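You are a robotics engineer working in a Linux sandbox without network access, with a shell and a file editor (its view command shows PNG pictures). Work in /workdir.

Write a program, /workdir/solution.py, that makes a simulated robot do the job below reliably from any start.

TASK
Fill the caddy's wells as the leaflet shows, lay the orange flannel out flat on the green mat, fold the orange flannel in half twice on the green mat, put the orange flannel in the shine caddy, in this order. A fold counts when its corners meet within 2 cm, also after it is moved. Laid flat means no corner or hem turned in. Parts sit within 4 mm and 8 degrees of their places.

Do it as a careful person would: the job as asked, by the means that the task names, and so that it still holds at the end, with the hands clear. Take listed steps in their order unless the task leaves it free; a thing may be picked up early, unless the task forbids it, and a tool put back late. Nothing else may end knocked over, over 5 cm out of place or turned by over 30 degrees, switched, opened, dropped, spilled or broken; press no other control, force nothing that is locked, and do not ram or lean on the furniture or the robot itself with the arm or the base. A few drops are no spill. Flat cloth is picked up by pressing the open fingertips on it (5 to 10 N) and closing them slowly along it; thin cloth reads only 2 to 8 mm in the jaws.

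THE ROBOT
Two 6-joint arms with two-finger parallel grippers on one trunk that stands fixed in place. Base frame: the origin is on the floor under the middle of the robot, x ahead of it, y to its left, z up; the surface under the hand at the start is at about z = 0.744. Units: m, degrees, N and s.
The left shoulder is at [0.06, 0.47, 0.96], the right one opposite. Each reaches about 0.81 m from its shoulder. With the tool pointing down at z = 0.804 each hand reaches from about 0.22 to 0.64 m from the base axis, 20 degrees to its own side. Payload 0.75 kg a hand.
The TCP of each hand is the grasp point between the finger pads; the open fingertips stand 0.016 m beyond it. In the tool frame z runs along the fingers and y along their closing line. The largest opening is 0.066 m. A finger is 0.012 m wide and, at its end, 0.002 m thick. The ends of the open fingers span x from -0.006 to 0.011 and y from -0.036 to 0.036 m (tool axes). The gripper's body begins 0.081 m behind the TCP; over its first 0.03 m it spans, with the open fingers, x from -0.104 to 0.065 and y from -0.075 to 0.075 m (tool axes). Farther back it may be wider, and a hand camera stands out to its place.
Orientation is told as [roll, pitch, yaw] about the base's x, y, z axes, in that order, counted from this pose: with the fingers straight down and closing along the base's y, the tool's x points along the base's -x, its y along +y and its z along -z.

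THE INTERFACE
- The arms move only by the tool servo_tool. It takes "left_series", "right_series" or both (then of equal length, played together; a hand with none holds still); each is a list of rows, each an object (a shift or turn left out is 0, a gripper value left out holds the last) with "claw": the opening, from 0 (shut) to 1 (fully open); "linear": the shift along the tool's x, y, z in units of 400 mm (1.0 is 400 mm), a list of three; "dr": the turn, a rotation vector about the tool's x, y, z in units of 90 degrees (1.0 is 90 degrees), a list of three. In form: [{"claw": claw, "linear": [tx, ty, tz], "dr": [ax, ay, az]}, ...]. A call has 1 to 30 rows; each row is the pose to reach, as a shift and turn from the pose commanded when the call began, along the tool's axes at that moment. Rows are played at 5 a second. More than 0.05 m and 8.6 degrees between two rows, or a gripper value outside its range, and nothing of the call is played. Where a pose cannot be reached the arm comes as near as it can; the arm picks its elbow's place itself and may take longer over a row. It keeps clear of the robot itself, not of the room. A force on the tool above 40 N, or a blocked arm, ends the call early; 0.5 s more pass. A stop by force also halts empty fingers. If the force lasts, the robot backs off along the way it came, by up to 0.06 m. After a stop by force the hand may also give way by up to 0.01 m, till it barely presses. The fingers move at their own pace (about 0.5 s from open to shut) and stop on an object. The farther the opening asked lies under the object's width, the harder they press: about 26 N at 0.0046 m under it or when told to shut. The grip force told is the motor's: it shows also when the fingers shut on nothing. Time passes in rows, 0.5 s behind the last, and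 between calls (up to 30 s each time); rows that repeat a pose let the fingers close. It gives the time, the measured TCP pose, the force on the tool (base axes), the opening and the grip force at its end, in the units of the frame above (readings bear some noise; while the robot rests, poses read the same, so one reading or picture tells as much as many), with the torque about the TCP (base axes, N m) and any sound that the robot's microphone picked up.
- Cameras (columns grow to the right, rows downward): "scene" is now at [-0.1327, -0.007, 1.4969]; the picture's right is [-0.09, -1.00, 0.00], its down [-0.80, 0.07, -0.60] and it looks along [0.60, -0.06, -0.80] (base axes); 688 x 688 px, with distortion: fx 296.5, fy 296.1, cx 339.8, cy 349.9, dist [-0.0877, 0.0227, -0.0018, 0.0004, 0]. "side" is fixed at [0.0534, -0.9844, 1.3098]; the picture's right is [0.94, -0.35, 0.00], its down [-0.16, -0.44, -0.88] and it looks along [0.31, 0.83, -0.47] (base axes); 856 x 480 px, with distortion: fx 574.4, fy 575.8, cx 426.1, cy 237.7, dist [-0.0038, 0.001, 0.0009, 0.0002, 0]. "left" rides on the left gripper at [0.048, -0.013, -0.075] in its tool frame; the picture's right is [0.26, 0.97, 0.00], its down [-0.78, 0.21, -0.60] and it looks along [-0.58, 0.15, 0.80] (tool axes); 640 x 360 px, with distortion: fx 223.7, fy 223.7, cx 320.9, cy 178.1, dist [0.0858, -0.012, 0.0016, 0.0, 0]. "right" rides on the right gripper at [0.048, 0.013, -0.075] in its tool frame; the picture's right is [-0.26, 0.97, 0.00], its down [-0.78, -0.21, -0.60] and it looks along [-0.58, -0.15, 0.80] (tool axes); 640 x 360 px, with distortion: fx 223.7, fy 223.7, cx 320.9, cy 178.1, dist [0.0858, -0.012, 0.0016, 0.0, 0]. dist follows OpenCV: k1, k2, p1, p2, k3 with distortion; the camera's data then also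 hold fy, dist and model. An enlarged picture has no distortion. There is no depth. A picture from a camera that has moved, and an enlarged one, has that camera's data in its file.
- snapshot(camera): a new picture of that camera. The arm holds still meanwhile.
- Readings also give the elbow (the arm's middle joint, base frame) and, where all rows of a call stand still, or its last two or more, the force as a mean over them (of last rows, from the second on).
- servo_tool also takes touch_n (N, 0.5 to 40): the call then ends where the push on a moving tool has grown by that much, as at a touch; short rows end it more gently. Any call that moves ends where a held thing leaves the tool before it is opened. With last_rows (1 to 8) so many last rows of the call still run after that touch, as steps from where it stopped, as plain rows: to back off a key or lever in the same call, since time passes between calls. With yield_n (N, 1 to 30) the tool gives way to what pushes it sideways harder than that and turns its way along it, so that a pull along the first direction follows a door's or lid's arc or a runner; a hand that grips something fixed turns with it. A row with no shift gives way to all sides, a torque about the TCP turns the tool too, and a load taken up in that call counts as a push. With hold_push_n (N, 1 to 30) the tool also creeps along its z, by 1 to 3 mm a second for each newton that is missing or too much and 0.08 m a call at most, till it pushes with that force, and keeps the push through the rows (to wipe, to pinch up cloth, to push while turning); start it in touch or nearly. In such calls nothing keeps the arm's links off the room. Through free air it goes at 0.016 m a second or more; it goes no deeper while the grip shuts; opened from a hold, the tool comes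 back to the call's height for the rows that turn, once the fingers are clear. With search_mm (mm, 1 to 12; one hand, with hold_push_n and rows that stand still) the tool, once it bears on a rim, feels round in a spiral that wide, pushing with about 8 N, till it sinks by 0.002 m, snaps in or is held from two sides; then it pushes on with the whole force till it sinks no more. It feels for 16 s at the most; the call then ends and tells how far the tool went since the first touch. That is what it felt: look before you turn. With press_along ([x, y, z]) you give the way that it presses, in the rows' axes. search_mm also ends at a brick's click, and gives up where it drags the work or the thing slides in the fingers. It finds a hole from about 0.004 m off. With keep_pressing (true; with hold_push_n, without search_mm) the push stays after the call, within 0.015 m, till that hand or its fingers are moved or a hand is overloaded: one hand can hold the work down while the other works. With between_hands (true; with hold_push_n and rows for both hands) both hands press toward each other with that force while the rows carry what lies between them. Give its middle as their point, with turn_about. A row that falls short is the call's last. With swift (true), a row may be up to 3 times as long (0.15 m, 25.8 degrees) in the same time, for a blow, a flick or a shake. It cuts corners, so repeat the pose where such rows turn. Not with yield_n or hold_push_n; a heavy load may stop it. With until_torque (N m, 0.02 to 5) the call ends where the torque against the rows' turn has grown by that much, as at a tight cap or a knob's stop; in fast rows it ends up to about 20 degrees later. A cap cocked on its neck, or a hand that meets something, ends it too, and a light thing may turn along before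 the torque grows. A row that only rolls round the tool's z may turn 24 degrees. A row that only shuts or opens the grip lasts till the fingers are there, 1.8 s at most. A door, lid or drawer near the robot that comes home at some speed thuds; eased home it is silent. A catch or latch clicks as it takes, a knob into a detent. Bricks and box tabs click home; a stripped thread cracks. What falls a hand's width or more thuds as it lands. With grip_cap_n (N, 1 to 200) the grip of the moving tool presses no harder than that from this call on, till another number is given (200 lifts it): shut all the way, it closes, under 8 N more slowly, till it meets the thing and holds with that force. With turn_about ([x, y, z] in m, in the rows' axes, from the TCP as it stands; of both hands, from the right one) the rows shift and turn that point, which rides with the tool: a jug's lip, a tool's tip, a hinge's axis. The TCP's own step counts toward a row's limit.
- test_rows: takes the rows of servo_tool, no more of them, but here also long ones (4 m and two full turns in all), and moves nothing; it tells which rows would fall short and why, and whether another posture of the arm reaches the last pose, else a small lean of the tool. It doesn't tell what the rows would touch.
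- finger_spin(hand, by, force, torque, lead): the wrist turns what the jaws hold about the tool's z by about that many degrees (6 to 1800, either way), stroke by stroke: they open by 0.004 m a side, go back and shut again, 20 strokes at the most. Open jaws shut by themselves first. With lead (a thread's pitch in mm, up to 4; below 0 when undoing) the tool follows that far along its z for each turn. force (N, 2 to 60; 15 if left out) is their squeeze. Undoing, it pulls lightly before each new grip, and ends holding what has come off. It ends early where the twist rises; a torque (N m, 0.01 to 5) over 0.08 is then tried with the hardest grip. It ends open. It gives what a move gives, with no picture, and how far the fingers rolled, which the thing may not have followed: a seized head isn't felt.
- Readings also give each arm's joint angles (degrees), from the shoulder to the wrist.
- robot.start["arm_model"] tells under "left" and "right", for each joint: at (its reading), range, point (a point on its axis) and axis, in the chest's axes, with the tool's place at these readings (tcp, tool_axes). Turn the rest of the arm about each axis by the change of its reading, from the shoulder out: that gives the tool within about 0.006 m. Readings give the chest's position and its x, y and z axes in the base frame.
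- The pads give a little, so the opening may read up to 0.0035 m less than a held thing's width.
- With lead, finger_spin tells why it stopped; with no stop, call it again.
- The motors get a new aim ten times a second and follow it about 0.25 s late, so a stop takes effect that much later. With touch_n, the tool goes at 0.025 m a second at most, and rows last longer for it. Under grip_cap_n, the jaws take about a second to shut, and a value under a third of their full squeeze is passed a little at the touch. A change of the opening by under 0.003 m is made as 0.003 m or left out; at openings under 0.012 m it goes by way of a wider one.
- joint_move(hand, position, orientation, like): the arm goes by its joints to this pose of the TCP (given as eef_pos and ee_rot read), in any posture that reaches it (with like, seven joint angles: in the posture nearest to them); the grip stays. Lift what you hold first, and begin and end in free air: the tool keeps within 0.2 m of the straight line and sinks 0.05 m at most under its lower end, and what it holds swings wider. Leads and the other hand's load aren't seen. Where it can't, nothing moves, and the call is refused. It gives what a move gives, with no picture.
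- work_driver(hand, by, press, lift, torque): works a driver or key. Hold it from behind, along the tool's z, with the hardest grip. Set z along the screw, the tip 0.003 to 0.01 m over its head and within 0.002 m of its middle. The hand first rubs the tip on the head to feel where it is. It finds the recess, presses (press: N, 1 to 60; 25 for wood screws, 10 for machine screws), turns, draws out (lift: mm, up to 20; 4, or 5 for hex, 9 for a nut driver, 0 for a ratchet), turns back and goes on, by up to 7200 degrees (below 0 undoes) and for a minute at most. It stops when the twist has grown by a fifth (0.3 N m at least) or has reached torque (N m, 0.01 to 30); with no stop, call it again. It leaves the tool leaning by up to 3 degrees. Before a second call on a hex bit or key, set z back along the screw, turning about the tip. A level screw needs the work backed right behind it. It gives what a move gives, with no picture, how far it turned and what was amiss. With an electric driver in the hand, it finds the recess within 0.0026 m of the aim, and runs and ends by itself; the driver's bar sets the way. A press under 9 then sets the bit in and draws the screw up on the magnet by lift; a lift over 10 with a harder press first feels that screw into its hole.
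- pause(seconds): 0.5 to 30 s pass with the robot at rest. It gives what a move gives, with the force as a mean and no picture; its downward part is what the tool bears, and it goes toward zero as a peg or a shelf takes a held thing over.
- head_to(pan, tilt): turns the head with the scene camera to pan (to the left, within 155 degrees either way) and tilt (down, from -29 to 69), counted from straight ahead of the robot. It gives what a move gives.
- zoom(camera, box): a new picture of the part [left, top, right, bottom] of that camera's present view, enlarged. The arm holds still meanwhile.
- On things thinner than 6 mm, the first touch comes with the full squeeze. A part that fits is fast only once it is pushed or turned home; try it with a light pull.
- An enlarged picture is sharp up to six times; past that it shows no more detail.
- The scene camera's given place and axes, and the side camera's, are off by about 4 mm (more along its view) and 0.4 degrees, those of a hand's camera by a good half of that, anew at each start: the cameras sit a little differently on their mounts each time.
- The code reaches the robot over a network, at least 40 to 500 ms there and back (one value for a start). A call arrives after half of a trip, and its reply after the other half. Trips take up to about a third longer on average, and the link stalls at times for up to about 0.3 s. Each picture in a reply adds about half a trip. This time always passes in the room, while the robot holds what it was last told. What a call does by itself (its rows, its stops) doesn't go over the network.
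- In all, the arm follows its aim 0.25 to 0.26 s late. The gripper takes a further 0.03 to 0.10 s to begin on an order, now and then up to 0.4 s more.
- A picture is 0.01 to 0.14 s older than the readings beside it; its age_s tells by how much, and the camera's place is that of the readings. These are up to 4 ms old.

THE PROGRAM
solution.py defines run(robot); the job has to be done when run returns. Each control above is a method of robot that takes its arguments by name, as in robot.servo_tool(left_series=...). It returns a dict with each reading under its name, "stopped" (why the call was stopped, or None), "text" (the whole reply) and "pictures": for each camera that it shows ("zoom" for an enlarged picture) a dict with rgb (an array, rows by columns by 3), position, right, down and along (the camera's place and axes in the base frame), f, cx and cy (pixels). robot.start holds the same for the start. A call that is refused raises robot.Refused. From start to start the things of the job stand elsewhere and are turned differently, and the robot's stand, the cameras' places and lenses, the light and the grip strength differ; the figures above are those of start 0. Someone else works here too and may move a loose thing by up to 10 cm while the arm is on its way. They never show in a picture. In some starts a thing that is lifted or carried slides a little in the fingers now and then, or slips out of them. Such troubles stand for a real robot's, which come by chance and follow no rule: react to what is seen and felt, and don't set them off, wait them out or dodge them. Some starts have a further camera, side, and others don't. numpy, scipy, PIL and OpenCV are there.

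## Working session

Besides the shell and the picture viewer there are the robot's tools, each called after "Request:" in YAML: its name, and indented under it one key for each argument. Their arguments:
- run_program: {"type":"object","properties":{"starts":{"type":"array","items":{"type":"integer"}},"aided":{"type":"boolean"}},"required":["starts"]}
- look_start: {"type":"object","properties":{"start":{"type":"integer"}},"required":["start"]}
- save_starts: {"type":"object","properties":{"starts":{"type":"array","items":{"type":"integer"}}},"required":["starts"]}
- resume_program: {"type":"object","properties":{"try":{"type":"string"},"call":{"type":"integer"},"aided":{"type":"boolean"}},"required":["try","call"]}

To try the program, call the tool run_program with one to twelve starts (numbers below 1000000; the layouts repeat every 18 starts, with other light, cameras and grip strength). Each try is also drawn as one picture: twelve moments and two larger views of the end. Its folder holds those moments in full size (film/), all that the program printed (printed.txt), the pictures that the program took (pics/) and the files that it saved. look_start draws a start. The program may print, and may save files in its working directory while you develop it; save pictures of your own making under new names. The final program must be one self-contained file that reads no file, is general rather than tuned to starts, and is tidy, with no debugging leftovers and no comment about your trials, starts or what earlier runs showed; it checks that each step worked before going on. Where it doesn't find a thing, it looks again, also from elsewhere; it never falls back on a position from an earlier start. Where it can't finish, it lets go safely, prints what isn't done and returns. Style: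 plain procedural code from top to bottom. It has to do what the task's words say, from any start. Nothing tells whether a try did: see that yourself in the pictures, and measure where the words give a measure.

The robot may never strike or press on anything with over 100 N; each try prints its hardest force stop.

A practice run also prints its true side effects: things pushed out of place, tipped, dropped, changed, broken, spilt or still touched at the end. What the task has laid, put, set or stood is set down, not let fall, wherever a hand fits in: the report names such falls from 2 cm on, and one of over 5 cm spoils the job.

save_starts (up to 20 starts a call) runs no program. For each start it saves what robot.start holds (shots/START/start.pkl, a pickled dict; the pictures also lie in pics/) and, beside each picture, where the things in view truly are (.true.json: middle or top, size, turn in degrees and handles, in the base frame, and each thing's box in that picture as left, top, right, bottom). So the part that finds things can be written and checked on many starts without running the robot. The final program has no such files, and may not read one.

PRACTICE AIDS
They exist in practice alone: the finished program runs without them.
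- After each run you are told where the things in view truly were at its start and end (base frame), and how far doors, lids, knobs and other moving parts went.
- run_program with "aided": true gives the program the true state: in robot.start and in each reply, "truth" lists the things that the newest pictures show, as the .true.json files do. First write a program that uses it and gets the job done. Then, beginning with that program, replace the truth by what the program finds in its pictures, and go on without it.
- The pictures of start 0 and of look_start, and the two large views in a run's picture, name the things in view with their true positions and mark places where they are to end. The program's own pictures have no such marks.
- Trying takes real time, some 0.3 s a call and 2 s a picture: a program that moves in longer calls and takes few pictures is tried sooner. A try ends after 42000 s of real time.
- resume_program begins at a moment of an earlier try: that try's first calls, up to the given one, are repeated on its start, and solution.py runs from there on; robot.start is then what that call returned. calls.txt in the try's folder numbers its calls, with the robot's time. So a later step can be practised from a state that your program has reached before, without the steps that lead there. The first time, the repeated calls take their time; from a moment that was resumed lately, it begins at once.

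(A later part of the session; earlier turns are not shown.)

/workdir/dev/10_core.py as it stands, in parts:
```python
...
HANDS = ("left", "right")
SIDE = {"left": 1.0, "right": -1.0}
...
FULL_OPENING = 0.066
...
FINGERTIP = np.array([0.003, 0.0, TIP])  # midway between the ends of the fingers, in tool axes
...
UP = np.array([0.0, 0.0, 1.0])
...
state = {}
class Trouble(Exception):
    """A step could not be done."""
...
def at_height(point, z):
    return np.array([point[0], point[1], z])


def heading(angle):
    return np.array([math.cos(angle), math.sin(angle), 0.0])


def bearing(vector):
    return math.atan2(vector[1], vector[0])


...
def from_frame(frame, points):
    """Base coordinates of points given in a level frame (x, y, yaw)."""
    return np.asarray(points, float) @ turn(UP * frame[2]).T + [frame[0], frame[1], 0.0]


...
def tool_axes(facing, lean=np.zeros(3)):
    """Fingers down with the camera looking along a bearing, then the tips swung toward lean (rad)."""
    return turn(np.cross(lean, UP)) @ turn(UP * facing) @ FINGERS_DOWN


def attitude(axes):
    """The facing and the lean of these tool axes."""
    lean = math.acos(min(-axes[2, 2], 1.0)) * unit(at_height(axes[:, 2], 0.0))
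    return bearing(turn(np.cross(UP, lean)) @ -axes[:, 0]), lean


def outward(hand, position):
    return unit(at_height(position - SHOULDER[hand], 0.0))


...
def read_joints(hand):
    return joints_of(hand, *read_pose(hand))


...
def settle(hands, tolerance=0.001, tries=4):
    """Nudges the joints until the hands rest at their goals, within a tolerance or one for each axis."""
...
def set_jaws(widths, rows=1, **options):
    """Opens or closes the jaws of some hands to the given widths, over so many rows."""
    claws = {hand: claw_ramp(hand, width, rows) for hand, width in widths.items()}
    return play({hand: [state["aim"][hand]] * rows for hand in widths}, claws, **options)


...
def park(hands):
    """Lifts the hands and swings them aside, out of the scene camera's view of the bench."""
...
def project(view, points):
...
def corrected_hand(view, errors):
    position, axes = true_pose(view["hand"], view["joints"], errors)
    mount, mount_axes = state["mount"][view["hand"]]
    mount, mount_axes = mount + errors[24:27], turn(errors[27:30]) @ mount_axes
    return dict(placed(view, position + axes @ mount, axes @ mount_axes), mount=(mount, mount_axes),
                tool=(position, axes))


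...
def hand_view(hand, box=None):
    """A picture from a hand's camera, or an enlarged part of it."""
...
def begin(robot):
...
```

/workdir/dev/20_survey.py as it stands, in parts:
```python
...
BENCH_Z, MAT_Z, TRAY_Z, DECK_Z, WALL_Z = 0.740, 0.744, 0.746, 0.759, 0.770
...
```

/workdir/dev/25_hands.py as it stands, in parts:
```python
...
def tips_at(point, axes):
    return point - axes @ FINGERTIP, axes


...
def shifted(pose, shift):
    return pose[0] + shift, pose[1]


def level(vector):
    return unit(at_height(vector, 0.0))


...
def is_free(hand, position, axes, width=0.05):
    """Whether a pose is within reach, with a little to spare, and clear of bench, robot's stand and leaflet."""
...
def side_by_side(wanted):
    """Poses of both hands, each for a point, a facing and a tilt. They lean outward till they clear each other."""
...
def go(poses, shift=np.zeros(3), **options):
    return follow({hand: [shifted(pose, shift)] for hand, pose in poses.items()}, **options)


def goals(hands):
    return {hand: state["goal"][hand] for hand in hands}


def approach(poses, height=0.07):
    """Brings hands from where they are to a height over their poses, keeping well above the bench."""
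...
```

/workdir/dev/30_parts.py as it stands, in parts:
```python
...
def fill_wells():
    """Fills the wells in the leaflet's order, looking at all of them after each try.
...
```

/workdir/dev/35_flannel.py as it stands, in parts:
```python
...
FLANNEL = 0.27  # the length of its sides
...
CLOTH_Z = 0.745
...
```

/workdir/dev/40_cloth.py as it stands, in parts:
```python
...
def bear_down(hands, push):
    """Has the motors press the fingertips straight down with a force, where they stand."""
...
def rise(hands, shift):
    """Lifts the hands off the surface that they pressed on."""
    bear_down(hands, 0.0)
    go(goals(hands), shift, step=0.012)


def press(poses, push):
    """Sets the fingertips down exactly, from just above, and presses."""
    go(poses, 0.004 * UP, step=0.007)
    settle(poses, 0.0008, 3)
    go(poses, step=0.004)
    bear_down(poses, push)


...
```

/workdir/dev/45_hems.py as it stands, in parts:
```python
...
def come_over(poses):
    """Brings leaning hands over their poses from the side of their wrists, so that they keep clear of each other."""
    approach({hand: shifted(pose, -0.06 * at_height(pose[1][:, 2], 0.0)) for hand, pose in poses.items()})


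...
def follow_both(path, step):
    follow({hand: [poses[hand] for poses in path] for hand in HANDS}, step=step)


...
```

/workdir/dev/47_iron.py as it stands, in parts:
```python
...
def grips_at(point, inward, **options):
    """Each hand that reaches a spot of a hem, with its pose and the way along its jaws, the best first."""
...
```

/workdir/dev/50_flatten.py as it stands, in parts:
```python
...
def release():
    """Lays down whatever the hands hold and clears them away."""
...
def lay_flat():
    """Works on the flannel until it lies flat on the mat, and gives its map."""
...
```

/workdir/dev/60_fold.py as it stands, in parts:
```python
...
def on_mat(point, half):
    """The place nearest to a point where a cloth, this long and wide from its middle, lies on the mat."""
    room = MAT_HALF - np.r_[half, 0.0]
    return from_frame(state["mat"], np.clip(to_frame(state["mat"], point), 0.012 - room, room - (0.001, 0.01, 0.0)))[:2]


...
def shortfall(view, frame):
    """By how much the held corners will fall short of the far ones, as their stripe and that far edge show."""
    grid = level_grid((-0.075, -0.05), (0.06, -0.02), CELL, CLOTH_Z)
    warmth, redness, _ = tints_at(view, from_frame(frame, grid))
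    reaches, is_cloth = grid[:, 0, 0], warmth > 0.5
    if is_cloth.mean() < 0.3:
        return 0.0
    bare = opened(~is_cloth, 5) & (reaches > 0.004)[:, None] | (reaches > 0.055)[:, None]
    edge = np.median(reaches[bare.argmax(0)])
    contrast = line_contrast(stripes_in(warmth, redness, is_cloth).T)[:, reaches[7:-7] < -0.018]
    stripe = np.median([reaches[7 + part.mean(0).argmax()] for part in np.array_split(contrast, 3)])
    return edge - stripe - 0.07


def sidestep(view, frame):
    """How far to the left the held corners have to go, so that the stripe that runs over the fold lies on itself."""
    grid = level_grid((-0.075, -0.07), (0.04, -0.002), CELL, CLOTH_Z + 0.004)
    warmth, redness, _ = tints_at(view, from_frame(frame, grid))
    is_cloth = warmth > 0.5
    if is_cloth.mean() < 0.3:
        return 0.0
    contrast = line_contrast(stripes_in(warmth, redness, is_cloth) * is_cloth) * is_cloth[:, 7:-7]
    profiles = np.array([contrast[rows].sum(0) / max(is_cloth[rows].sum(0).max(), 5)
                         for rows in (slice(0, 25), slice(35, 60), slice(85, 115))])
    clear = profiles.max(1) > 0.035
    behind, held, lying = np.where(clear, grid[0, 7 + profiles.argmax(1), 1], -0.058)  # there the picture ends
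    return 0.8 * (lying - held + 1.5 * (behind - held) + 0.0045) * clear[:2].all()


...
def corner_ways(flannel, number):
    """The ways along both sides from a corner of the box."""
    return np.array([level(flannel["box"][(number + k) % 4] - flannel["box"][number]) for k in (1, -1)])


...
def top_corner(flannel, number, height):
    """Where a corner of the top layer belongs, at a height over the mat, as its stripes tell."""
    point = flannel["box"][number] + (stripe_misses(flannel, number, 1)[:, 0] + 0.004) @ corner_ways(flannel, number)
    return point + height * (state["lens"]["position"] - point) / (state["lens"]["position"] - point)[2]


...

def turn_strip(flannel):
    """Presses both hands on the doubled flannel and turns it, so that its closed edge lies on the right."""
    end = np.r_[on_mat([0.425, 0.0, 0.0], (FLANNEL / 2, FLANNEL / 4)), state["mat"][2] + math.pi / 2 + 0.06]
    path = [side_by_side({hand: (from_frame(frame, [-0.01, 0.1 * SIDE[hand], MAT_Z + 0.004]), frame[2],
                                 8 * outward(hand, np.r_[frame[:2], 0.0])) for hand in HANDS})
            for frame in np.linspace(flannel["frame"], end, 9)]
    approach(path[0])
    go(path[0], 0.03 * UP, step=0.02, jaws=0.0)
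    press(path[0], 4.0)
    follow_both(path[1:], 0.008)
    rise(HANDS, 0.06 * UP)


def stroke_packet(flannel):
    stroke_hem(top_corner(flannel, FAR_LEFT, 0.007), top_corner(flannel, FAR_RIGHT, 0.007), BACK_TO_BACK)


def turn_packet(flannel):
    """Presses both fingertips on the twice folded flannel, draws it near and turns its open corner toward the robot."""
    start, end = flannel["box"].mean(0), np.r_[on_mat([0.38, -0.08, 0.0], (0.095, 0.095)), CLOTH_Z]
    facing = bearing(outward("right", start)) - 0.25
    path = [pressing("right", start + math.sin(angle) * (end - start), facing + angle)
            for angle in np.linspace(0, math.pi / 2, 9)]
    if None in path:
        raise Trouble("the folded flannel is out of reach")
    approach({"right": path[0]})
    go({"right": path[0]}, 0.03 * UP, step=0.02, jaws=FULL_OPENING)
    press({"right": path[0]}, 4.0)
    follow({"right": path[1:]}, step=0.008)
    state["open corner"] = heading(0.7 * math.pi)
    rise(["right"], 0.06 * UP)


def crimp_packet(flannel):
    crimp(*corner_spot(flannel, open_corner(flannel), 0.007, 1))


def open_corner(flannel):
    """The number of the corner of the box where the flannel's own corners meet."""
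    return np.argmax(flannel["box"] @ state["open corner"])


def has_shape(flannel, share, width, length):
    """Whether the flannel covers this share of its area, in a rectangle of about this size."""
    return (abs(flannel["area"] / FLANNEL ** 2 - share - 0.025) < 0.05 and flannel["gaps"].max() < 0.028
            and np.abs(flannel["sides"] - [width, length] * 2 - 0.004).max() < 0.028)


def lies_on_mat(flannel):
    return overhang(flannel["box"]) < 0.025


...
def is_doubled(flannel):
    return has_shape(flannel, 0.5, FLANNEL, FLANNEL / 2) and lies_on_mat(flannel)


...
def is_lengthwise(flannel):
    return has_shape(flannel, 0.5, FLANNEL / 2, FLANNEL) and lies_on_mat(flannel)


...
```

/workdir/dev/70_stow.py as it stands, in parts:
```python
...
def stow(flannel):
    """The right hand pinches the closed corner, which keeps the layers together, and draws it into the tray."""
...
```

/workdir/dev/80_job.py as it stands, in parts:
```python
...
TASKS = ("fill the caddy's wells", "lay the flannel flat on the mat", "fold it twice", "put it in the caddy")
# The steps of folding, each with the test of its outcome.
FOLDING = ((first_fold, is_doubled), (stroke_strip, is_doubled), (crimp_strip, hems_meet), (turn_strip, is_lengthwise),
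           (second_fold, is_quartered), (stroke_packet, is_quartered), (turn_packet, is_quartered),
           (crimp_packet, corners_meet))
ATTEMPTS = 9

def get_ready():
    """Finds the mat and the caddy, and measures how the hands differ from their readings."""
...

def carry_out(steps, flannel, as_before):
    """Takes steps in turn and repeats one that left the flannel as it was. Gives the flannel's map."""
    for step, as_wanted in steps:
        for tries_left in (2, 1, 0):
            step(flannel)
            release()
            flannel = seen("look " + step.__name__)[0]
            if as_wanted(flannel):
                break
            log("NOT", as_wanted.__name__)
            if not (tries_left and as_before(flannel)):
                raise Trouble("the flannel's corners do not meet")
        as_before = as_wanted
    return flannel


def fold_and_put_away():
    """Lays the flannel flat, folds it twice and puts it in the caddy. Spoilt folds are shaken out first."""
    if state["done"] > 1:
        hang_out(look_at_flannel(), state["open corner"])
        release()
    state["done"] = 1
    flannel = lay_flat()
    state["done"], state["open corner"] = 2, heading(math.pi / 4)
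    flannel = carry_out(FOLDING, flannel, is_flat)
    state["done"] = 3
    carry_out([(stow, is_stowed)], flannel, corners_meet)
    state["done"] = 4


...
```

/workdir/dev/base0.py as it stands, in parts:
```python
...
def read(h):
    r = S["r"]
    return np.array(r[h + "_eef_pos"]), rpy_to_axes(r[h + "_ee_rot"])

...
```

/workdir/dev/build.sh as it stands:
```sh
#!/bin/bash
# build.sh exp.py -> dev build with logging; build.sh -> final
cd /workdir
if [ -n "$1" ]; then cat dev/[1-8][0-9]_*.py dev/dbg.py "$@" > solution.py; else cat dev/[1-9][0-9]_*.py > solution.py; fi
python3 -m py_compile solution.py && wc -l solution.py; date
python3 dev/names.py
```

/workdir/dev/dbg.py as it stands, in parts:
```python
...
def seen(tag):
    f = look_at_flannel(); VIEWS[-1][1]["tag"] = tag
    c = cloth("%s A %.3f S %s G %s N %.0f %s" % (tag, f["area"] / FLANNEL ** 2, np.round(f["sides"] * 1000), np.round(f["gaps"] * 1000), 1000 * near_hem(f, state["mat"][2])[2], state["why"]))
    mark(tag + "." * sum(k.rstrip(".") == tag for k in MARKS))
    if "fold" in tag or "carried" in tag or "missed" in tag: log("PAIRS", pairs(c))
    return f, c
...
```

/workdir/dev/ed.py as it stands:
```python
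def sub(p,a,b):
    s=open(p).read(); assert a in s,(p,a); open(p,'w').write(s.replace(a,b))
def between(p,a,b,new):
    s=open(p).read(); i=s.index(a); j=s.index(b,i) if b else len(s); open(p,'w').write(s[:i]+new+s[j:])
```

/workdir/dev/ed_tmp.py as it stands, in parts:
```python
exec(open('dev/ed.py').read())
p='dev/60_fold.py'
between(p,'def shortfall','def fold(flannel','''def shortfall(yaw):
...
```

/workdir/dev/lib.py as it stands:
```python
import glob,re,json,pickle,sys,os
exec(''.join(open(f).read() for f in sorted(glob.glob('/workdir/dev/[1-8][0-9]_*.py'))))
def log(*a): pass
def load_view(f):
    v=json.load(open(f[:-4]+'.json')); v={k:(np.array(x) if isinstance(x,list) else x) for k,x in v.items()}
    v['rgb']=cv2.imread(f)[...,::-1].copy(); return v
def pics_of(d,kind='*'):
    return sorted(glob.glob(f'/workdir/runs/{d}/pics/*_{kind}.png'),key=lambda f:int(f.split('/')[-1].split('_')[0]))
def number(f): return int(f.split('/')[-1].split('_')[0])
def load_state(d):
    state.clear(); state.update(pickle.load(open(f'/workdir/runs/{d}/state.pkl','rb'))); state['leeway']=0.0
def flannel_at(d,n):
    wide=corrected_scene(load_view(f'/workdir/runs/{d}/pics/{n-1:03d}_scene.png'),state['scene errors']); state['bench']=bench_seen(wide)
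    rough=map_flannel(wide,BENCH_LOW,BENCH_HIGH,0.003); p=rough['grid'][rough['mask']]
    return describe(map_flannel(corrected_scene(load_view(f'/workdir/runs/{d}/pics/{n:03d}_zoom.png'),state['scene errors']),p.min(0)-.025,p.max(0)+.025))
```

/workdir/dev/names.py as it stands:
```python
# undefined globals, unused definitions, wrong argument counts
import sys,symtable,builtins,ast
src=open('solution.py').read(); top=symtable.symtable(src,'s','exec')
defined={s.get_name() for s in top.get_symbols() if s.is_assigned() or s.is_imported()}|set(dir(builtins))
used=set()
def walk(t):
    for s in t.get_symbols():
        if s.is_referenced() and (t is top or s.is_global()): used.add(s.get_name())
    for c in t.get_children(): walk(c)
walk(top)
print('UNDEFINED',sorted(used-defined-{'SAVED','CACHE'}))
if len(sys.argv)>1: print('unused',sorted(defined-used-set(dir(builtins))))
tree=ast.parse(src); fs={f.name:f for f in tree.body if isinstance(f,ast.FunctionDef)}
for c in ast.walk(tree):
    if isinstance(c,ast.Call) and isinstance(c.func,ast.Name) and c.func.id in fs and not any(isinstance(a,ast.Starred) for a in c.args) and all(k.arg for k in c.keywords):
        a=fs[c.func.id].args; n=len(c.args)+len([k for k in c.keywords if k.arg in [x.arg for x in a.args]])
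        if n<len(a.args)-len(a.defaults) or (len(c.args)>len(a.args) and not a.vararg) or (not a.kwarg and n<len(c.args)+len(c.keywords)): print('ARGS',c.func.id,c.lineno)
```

View /workdir/pics/m.png

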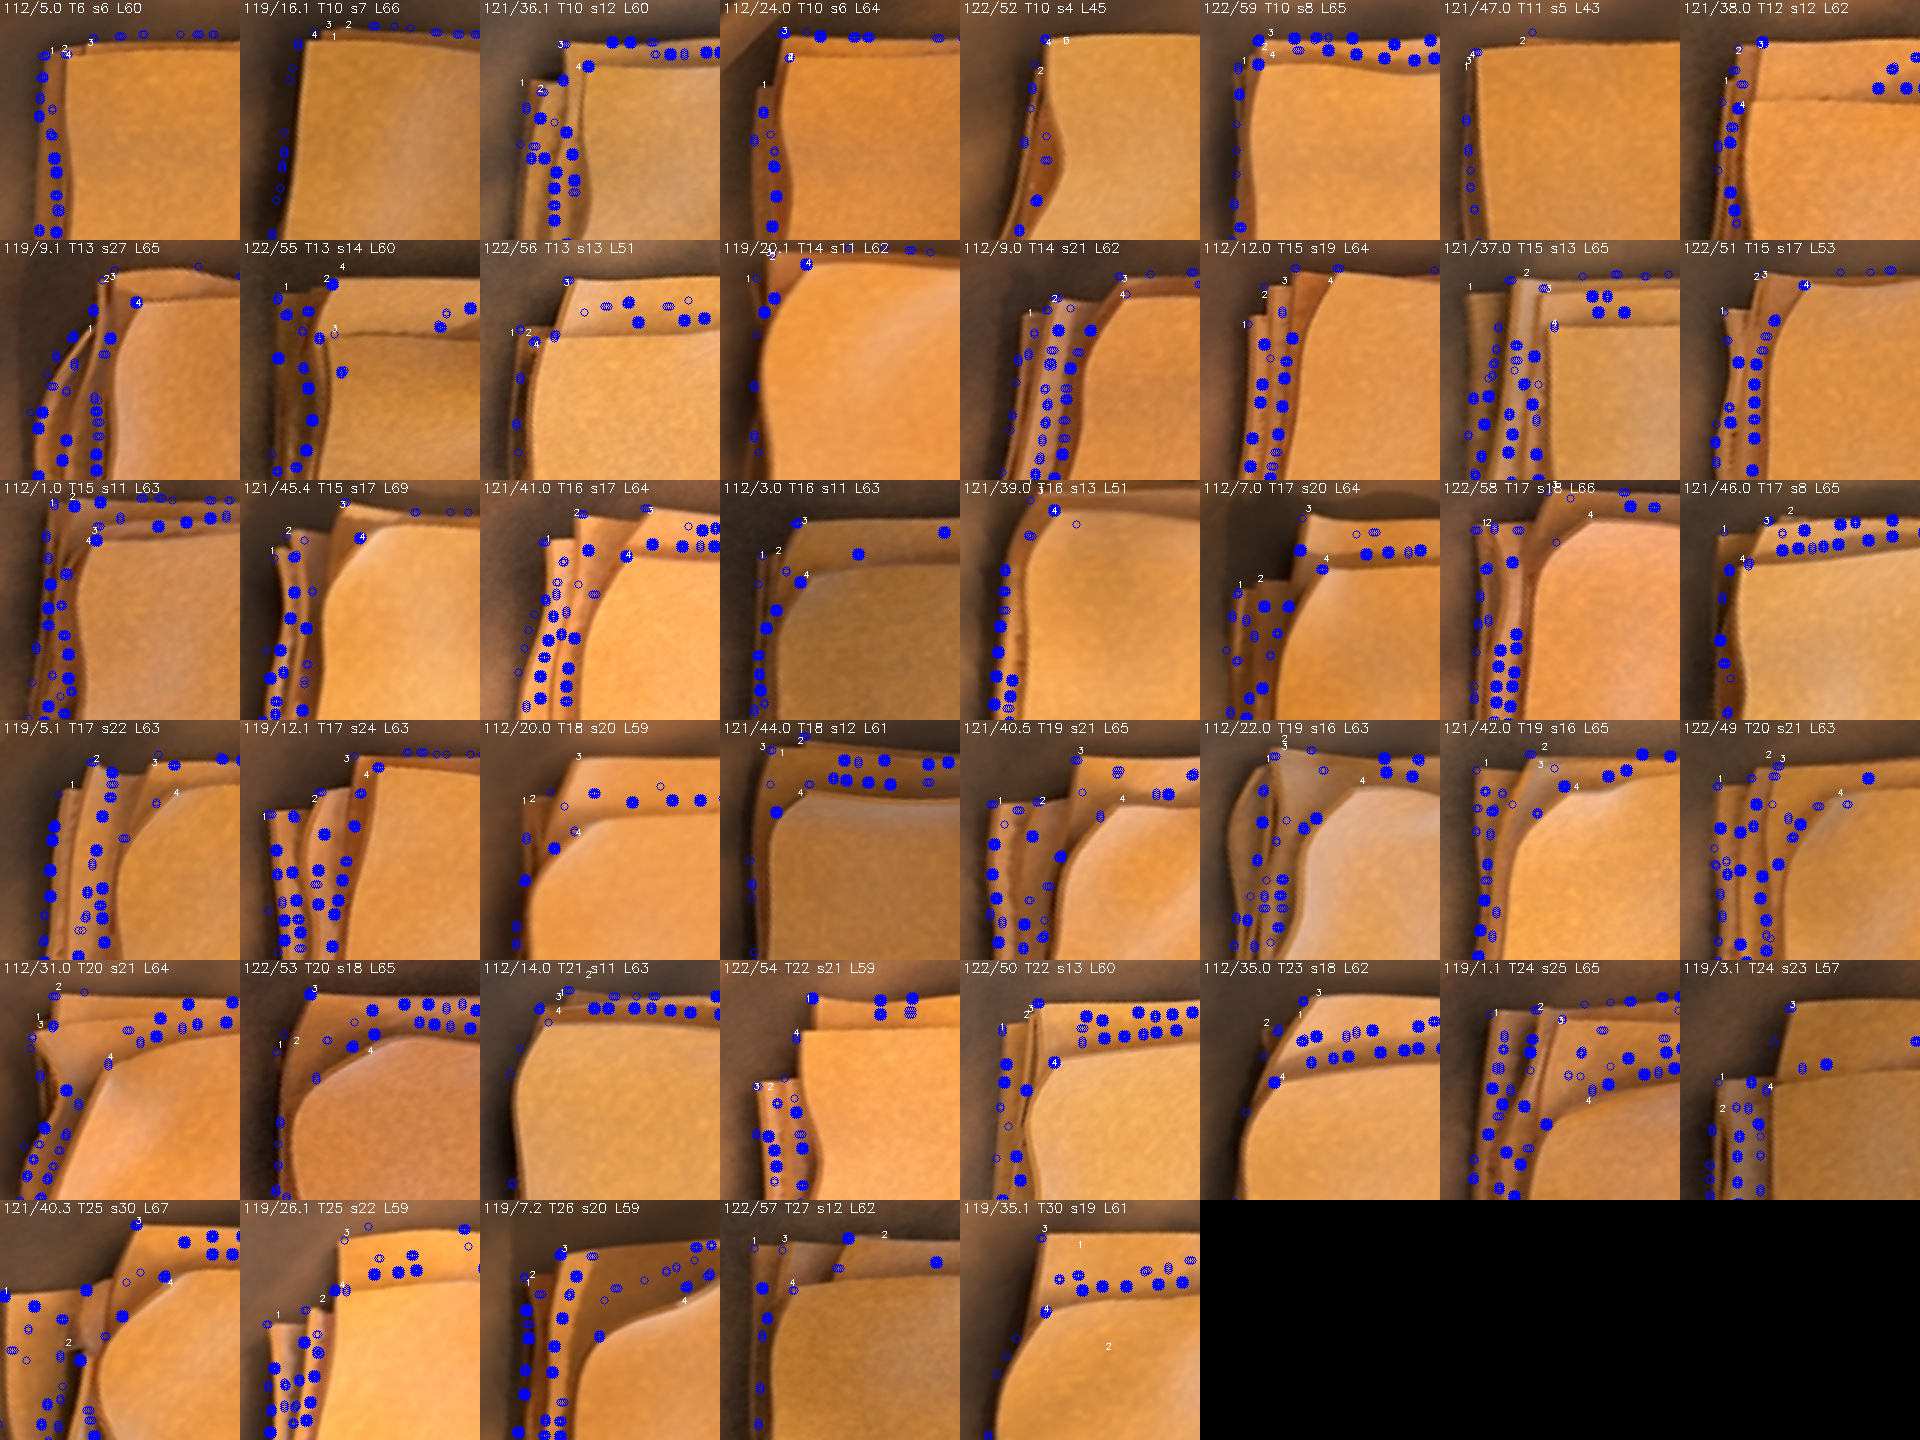

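```bash
cd /workdir && python3 - <<'EOF'
exec(open('dev/ed.py').read())
between('dev/60_fold.py','def turn_strip(flannel):','def stroke_packet(flannel):','''def strip_frame(flannel):
    """The frame of the doubled flannel, with x from its closed edge to its open one."""
    return flannel["frame"] + [0.0, 0.0, math.pi / 2 * (flannel["sides"][0] < flannel["sides"][1])]


def turn_strip(flannel):
    """Presses both hands on the doubled flannel and turns it, so that its closed edge lies on the right.

    The right hand presses more firmly, as it tends to rise while it reaches out."""
    end = np.r_[on_mat([0.425, 0.0, 0.0], (FLANNEL / 2, FLANNEL / 4)), state["mat"][2] + math.pi / 2 + 0.06]
    path = [side_by_side({hand: (from_frame(frame, [-0.01, 0.1 * SIDE[hand], MAT_Z + 0.004]), frame[2],
                                 8 * outward(hand, np.r_[frame[:2], 0.0])) for hand in HANDS})
            for frame in np.linspace(strip_frame(flannel), end, 9)]
    approach(path[0])
    go(path[0], 0.03 * UP, step=0.02, jaws=0.0)
    press(path[0], 4.0 + 1.5 * state["repeats"])
    bear_down(["right"], 5.5 + 2.5 * state["repeats"])
    follow_both(path[1:], 0.008)
    rise(HANDS, 0.06 * UP)


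''')
sub('dev/60_fold.py','''    return has_shape(flannel, 0.5, FLANNEL, FLANNEL / 2) and lies_on_mat(flannel)''','''    return lies_on_mat(flannel) and (has_shape(flannel, 0.5, FLANNEL, FLANNEL / 2)
                                     or has_shape(flannel, 0.5, FLANNEL / 2, FLANNEL))''')
sub('dev/60_fold.py','''    return has_shape(flannel, 0.5, FLANNEL / 2, FLANNEL) and lies_on_mat(flannel)''','''    return is_doubled(flannel) and abs(strip_frame(flannel)[2] - state["mat"][2] - math.pi / 2) < 0.14''')
sub('dev/80_job.py','''# The steps of folding, each with the test of its outcome.
FOLDING = ((first_fold, is_doubled), (stroke_strip, is_doubled), (crimp_strip, hems_meet), (turn_strip, is_lengthwise),
           (second_fold, is_quartered), (stroke_packet, is_quartered), (turn_packet, is_quartered),
           (crimp_packet, corners_meet))
''','''# The steps of folding, each with the test of what it needs and the test of its outcome.
FOLDING = ((is_flat, first_fold, is_doubled), (is_doubled, stroke_strip, is_doubled),
           (is_doubled, crimp_strip, hems_meet), (is_doubled, turn_strip, is_lengthwise),
           (is_lengthwise, second_fold, is_quartered), (is_quartered, stroke_packet, is_quartered),
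           (is_quartered, turn_packet, is_quartered), (is_quartered, crimp_packet, corners_meet))
''')
between('dev/80_job.py','def carry_out(','def fold_and_put_away','''def carry_out(steps, flannel):
    """Takes steps in turn, and repeats one that fell short as long as the flannel allows. Gives the flannel's map."""
    for as_needed, step, as_wanted in steps:
        for repeats in range(3):
            state["repeats"] = repeats
            step(flannel)
            release()
            flannel = seen("look " + step.__name__)[0]
            if as_wanted(flannel):
                break
            log("NOT", as_wanted.__name__)
            if repeats == 2 or not as_needed(flannel):
                raise Trouble(f"the flannel did not lie as it should after {step.__name__}")
    return flannel


''')
sub('dev/80_job.py','carry_out(FOLDING, flannel, is_flat)','carry_out(FOLDING, flannel)')
sub('dev/80_job.py','carry_out([(stow, is_stowed)], flannel, corners_meet)','carry_out([(corners_meet, stow, is_stowed)], flannel)')
EOF
grep -n "def between" -A6 dev/ed.py; grep -c "def stroke_packet" dev/60_fold.py; grep -c "def fold_and_put_away" dev/80_job.py; grep -n "def release" -A16 dev/50_flatten.py; grep -n "^FINGER\b" -A4 dev/20_survey.py;  grep -n "def lookout" -A12 dev/20_survey.py; grep -n "def hang_out" -A32 dev/50_flatten.py; python3 -c "
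import cv2,glob
print({cv2.imread(f).shape for f in glob.glob('runs/122_start52/pics/*zoom.png')})"
```

```text
3:def between(p,a,b,new):
4-    s=open(p).read(); i=s.index(a); j=s.index(b,i) if b else len(s); open(p,'w').write(s[:i]+new+s[j:])
1
1
63:def release():
64-    """Lays down whatever the hands hold and clears them away."""
65-    held = [hand for hand in HANDS if 0.001 < opening(hand) < 0.015]
66-    if len(held) == 1 and held_point(held[0])[2] > MAT_Z + 0.06:
67-        park([other(held[0])])
68-        trail(held[0])
69-    if held:
70-        let_go(held)
71-    park(HANDS)
72-
73-
74-def hang_out(flannel, way=np.zeros(3)):
75-    """One hand lifts the flannel by its top layer, far from its middle and rather this way, and trails it out."""
76-    depths = cv2.distanceTransform(flannel["mask"].astype(np.uint8), cv2.DIST_L2, 3) * CELL
77-    points = flannel["grid"][::6, ::6][depths[::6, ::6] > 0.02]
78-    for point in points[np.argsort(-np.linalg.norm(points - flannel["middle"] + 0.1 * way, axis=1))]:
79-        hand, in_caddy = "left" if point[1] > 0 else "right", to_frame(state["caddy"], point)
110:FINGER = np.array([[0.0095, -0.0015, 0.017], [-0.003, -0.0015, 0.017], [0.0095, 0.004, 0.017], [0.019, 0.026, -0.030],
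111-                   [0.027, 0.025, -0.046], [0.025, 0.026, -0.058], [0.024, -0.001, -0.050], [-0.024, -0.001, -0.056],
112-                   [-0.024, 0.045, -0.060], [0.010, 0.045, -0.060]])
113-
114-
283:def lookout(hand, x, y, z, facing, lean):
284-    position = from_frame(state["mat"], [x, y, z])
285-    position[0] = max(position[0], PLATFORM_X + 0.05)
286-    out = outward(hand, position)
287-    axes = tool_axes(state["mat"][2] + math.radians(facing), out * math.radians(lean))
288-    for _ in range(30):
289-        if not within_reach(hand, position + 0.02 * out, axes):
290-            position = position - 0.01 * out
291-    return position, axes
292-
293-
294-# The outline of each open fingertip as the right hand's camera sees it, in the plane of the tips (tool x and y).
295-TIP_OUTLINES = ([(0.0028, 0.0454), (0.0074, 0.0333), (0.0073, 0.0319), (-0.0025, 0.0317), (-0.0161, 0.0363)],
74:def hang_out(flannel, way=np.zeros(3)):
75-    """One hand lifts the flannel by its top layer, far from its middle and rather this way, and trails it out."""
76-    depths = cv2.distanceTransform(flannel["mask"].astype(np.uint8), cv2.DIST_L2, 3) * CELL
77-    points = flannel["grid"][::6, ::6][depths[::6, ::6] > 0.02]
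78-    for point in points[np.argsort(-np.linalg.norm(points - flannel["middle"] + 0.1 * way, axis=1))]:
79-        hand, in_caddy = "left" if point[1] > 0 else "right", to_frame(state["caddy"], point)
80-        if np.all(np.abs(in_caddy - TRAY_MIDDLE)[:2] < 0.07) or np.any(np.abs(in_caddy[:2]) > CADDY_HALF + 0.03):
81-            pose = pressing(hand, point, bearing(outward(hand, point)))
82-            if pose is not None:
83-                log("HANG OUT", hand, point)
84-                approach({hand: pose})
85-                if pinch({hand: pose}, {hand: np.zeros(3)}, 0.034, 5.0):
86-                    trail(hand)
87-                return
88-    raise Trouble("the flannel is out of reach")
89-
90-
91-def draw(hem):
92-    """One hand pinches a hem toward its leading end and pulls it to the lane. False if no hand can do that."""
93-    side = "left" if hem[len(hem) // 2][1] > lane()[1] else "right"
94-    target = at_height([max(lane()[0] + 0.025, 0.33), lane()[1] - SIDE[side] * 0.04], MAT_Z + 0.03)
95-    for share, hand in itertools.product((0.22, 0.12, 0.0, -0.15), (side, other(side))):
96-        point, inward = spot = hem_spot(hem, round(len(hem) * (0.5 + SIDE[side] * share)))
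97-        if np.linalg.norm((target - point)[:2]) < 0.05 or level(target - point) @ inward > 0.4:
98-            continue
99-        pose = hem_grip(hand, spot, point + SIDE[hand] * np.cross(inward, UP), 0)
100-        if pose is not None:
101-            log("DRAW", hand, point, "%.0f" % math.degrees(bearing(inward)), target)
102-            if pinch_hem({hand: pose}, {hand: spot}):
103-                facing = lane()[2] - SIDE[hand] * math.pi / 2 - SIDE[side] * 0.17
104-                follow({hand: [carrying(hand, at_height(point + 0.1 * (target - point), target[2]), facing_of(hand)),
105-                               carrying(hand, target, facing), carrying(hand, target - 0.014 * UP, facing)]}, step=0.02)
106-                go(goals([hand]), -HEM_WIDTH / 2 * heading(lane()[2]), step=0.005, jaws=HEM_WIDTH)
{(688, 688, 3)}
```

```bash
cd /workdir && cat > dev/e62.py <<'EOF'


def viewpoint(hand, point, azimuth, leans, height, back):
    for lean in leans:
        axes = tool_axes(azimuth + math.pi, -math.radians(lean) * heading(azimuth))
        camera = axes @ (state["mount"][hand][0] - FINGERTIP)
        pose = tips_at(at_height(point + back * heading(azimuth) - camera, height), axes)
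        if is_free(hand, *pose, FULL_OPENING) and is_free(hand, *shifted(pose, -0.02 * heading(0)), FULL_OPENING):
            return pose
    return None


def hand_zoom(hand, point):
    lens = corrected_hand(dict(LENS[hand], hand=hand, joints=read_joints(hand)), state["errors"][hand])
    half = np.array([64.0, 36.0])
    middle = np.clip(project(lens, point), half, (640, 360) - half)
    return hand_view(hand, np.r_[middle - half, middle + half])


LENS = {}


def corner_views(flannel, tag, tray=False):
    k = open_corner(flannel)
    point = at_height(flannel["box"][k] + 0.004 * corner_ways(flannel, k).sum(0), MAT_Z + 0.009)
    plan = ({"right": [(a, (10, 0, -10), 0.795, 0.12) for a in (140, 95, 50, 15)] + [(50, (-10, -20, 0), 0.82, 0.02)]} if tray else
            {"left": [(115, (-10, 0), 0.82, 0.03)] + [(a, (30, 20, 10, 0), 0.765, 0.15) for a in (145, 115, 80, 45)],
             "right": [(a, (30, 20, 10, 0), 0.772, 0.15) for a in (240,)]})
    for hand, stands in plan.items():
        poses = [(a, b, viewpoint(hand, point, math.radians(a), l, h, b)) for a, l, h, b in stands]
        log("STANDS", hand, [(a, p is not None and round(math.degrees(np.linalg.norm(attitude(p[1])[1])))) for a, b, p in poses])
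        poses = [p for p in poses if p[2] is not None]
        if poses:
            approach({hand: poses[0][2]})
        for a, b, pose in poses:
            go({hand: pose}, step=0.035, jaws=FULL_OPENING)
            hand_zoom(hand, point)
            VIEWS[-1][1]["tag"] = "c %s %s" % (tag, a if b > 0.1 else "top")
        go(goals([hand]), 0.05 * UP, step=0.04)
        park([hand])


def diagonal_crimp(flannel, inside, wide, narrow):
    k = open_corner(flannel)
    inward = level(corner_ways(flannel, k).sum(0))
    for hand, pose, way in itertools.islice(grips_at(top_corner(flannel, k, 0.007), inward, depth=inside + wide / 2), 1):
        log("DIAG", hand, top_corner(flannel, k, 0.007), "%.0f %.0f" % (math.degrees(bearing(inward)), math.degrees(bearing(way))))
        come_over({hand: shifted(pose, 0.02 * way)})
        go({hand: pose}, 0.02 * way + 0.028 * UP, step=0.02, jaws=wide)
        settle([hand], 0.0015, 1)
        press({hand: pose}, 8.0)
        hand_view(hand); VIEWS[-1][1]["tag"] = "d pressed"
        set_jaws({hand: narrow}, 7)
        hand_view(hand); VIEWS[-1][1]["tag"] = "d ridge"
        set_jaws({hand: wide + 0.005}, 8)
        rise([hand], 0.06 * UP)
    release()


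def experiment(robot):
    begin(robot)
    LENS.update({hand: robot.start["pictures"][hand] for hand in HANDS})
    state.update(ready=False, done=0, filled=[], leeway=0.0, repeats=0)
    get_ready()
    fill_wells()
    flannel = lay_flat()
    state["done"], state["open corner"] = 2, heading(math.pi / 4)
    flannel = carry_out(FOLDING[:2] + ((is_doubled, crimp_strip, is_doubled),) + FOLDING[3:-1], flannel)
    corner_views(flannel, "turned")
    crimp_packet(flannel)
    release()
    flannel = seen("look crimp_packet")[0]
    corner_views(flannel, "crimped")
    diagonal_crimp(flannel, 0.006, 0.036, 0.018)
    flannel = seen("look diag1")[0]
    corner_views(flannel, "diag1")
    stow(flannel)
    release()
    flannel = seen("look stow")[0]
    corner_views(flannel, "stowed", True)


run = guarded(experiment)
EOF
cat > dev/t150.py <<'EOF'
exec(open('/workdir/dev/lib.py').read())
def guarded(f): return f
exec(open('dev/e62.py').read())
log=print; VIEWS=[(0,{})]
def hand_zoom(*a): pass
def command(name,**a):
    for k,rows in a.items():
        if k.endswith('series'): N[0]+=len(rows)
    return dict(text='',stopped=None)
for s in (49,50,52,53,54):
    d='122_start%d'%s; load_state(d); Z=pics_of(d,'zoom'); N=[0]
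    state['open corner']=heading(.7*math.pi); corner_views(flannel_at(d,number(Z[-4])),'')
    state['open corner']=heading(.5*math.pi); corner_views(flannel_at(d,number(Z[-2])),'',True); print(N)
EOF
python3 dev/t150.py
```

```text
STANDS left [(115, 0), (145, False), (115, 0), (80, 30), (45, 30)]
STANDS right [(240, False)]
STANDS right [(140, 10), (95, 10), (50, 10), (15, False), (50, 10)]
[142]
STANDS left [(115, 10), (145, False), (115, 20), (80, 30), (45, 30)]
STANDS right [(240, 10)]
STANDS right [(140, 10), (95, 10), (50, False), (15, 10), (50, False)]
[220]
STANDS left [(115, False), (145, 30), (115, 20), (80, 30), (45, 30)]
STANDS right [(240, 20)]
STANDS right [(140, 10), (95, 10), (50, 10), (15, 0), (50, 10)]
[285]
STANDS left [(115, False), (145, 20), (115, 20), (80, 30), (45, 30)]
STANDS right [(240, 20)]
STANDS right [(140, 10), (95, 10), (50, 10), (15, False), (50, 10)]
[175]
STANDS left [(115, 0), (145, False), (115, 20), (80, 30), (45, 30)]
STANDS right [(240, 20)]
STANDS right [(140, 10), (95, 10), (50, 10), (15, False), (50, 10)]
[176]
```

```bash
cd /workdir && python3 - <<'EOF'
exec(open('dev/ed.py').read())
sub('dev/60_fold.py','''    start, end = flannel["box"].mean(0), np.r_[on_mat([0.38, -0.08, 0.0], (0.095, 0.095)), CLOTH_Z]
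''','''    start = flannel["box"].mean(0)
    end = np.r_[on_mat([min(0.42, state["mat"][0] + 0.04), -0.08, 0.0], (0.095, 0.095)), CLOTH_Z]
''')
sub('dev/e62.py','''[(115, (-10, 0), 0.82, 0.03)] + ''','')
sub('dev/e62.py','''for a in (240,)]}''','''for a in (240,)] + [(240, (0, 10, -10), 0.82, 0.04)]}''')
sub('dev/e62.py','(140, 95, 50, 15)] + [(50, (-10, -20, 0), 0.82, 0.02)]','(50, 95, 140)] + [(140, (-10, 0, 10), 0.82, 0.03)]')
sub('dev/60_fold.py','return edge - stripe - 0.07','return edge - stripe - 0.068')
sub('dev/60_fold.py','+ 0.0045) * clear','+ 0.006) * clear')
EOF
python3 dev/t150.py; dev/build.sh dev/_cache.py dev/e62.py
```

```text
STANDS left [(145, False), (115, 0), (80, 30), (45, 30)]
STANDS right [(240, False), (240, 0)]
STANDS right [(50, 10), (95, 10), (140, 10), (140, 10)]
[168]
STANDS left [(145, False), (115, 20), (80, 30), (45, 30)]
STANDS right [(240, 10), (240, 10)]
STANDS right [(50, False), (95, 10), (140, 10), (140, 10)]
[168]
STANDS left [(145, 30), (115, 20), (80, 30), (45, 30)]
STANDS right [(240, 20), (240, 0)]
STANDS right [(50, 10), (95, 10), (140, 10), (140, 10)]
[178]
STANDS left [(145, 20), (115, 20), (80, 30), (45, 30)]
STANDS right [(240, 20), (240, 0)]
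STANDS right [(50, 10), (95, 10), (140, 10), (140, 10)]
[171]
STANDS left [(145, False), (115, 20), (80, 30), (45, 30)]
STANDS right [(240, 20), (240, 0)]
STANDS right [(50, 10), (95, 10), (140, 10), (140, 10)]
[167]
2933 solution.py
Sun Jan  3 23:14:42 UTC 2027
UNDEFINED []
```

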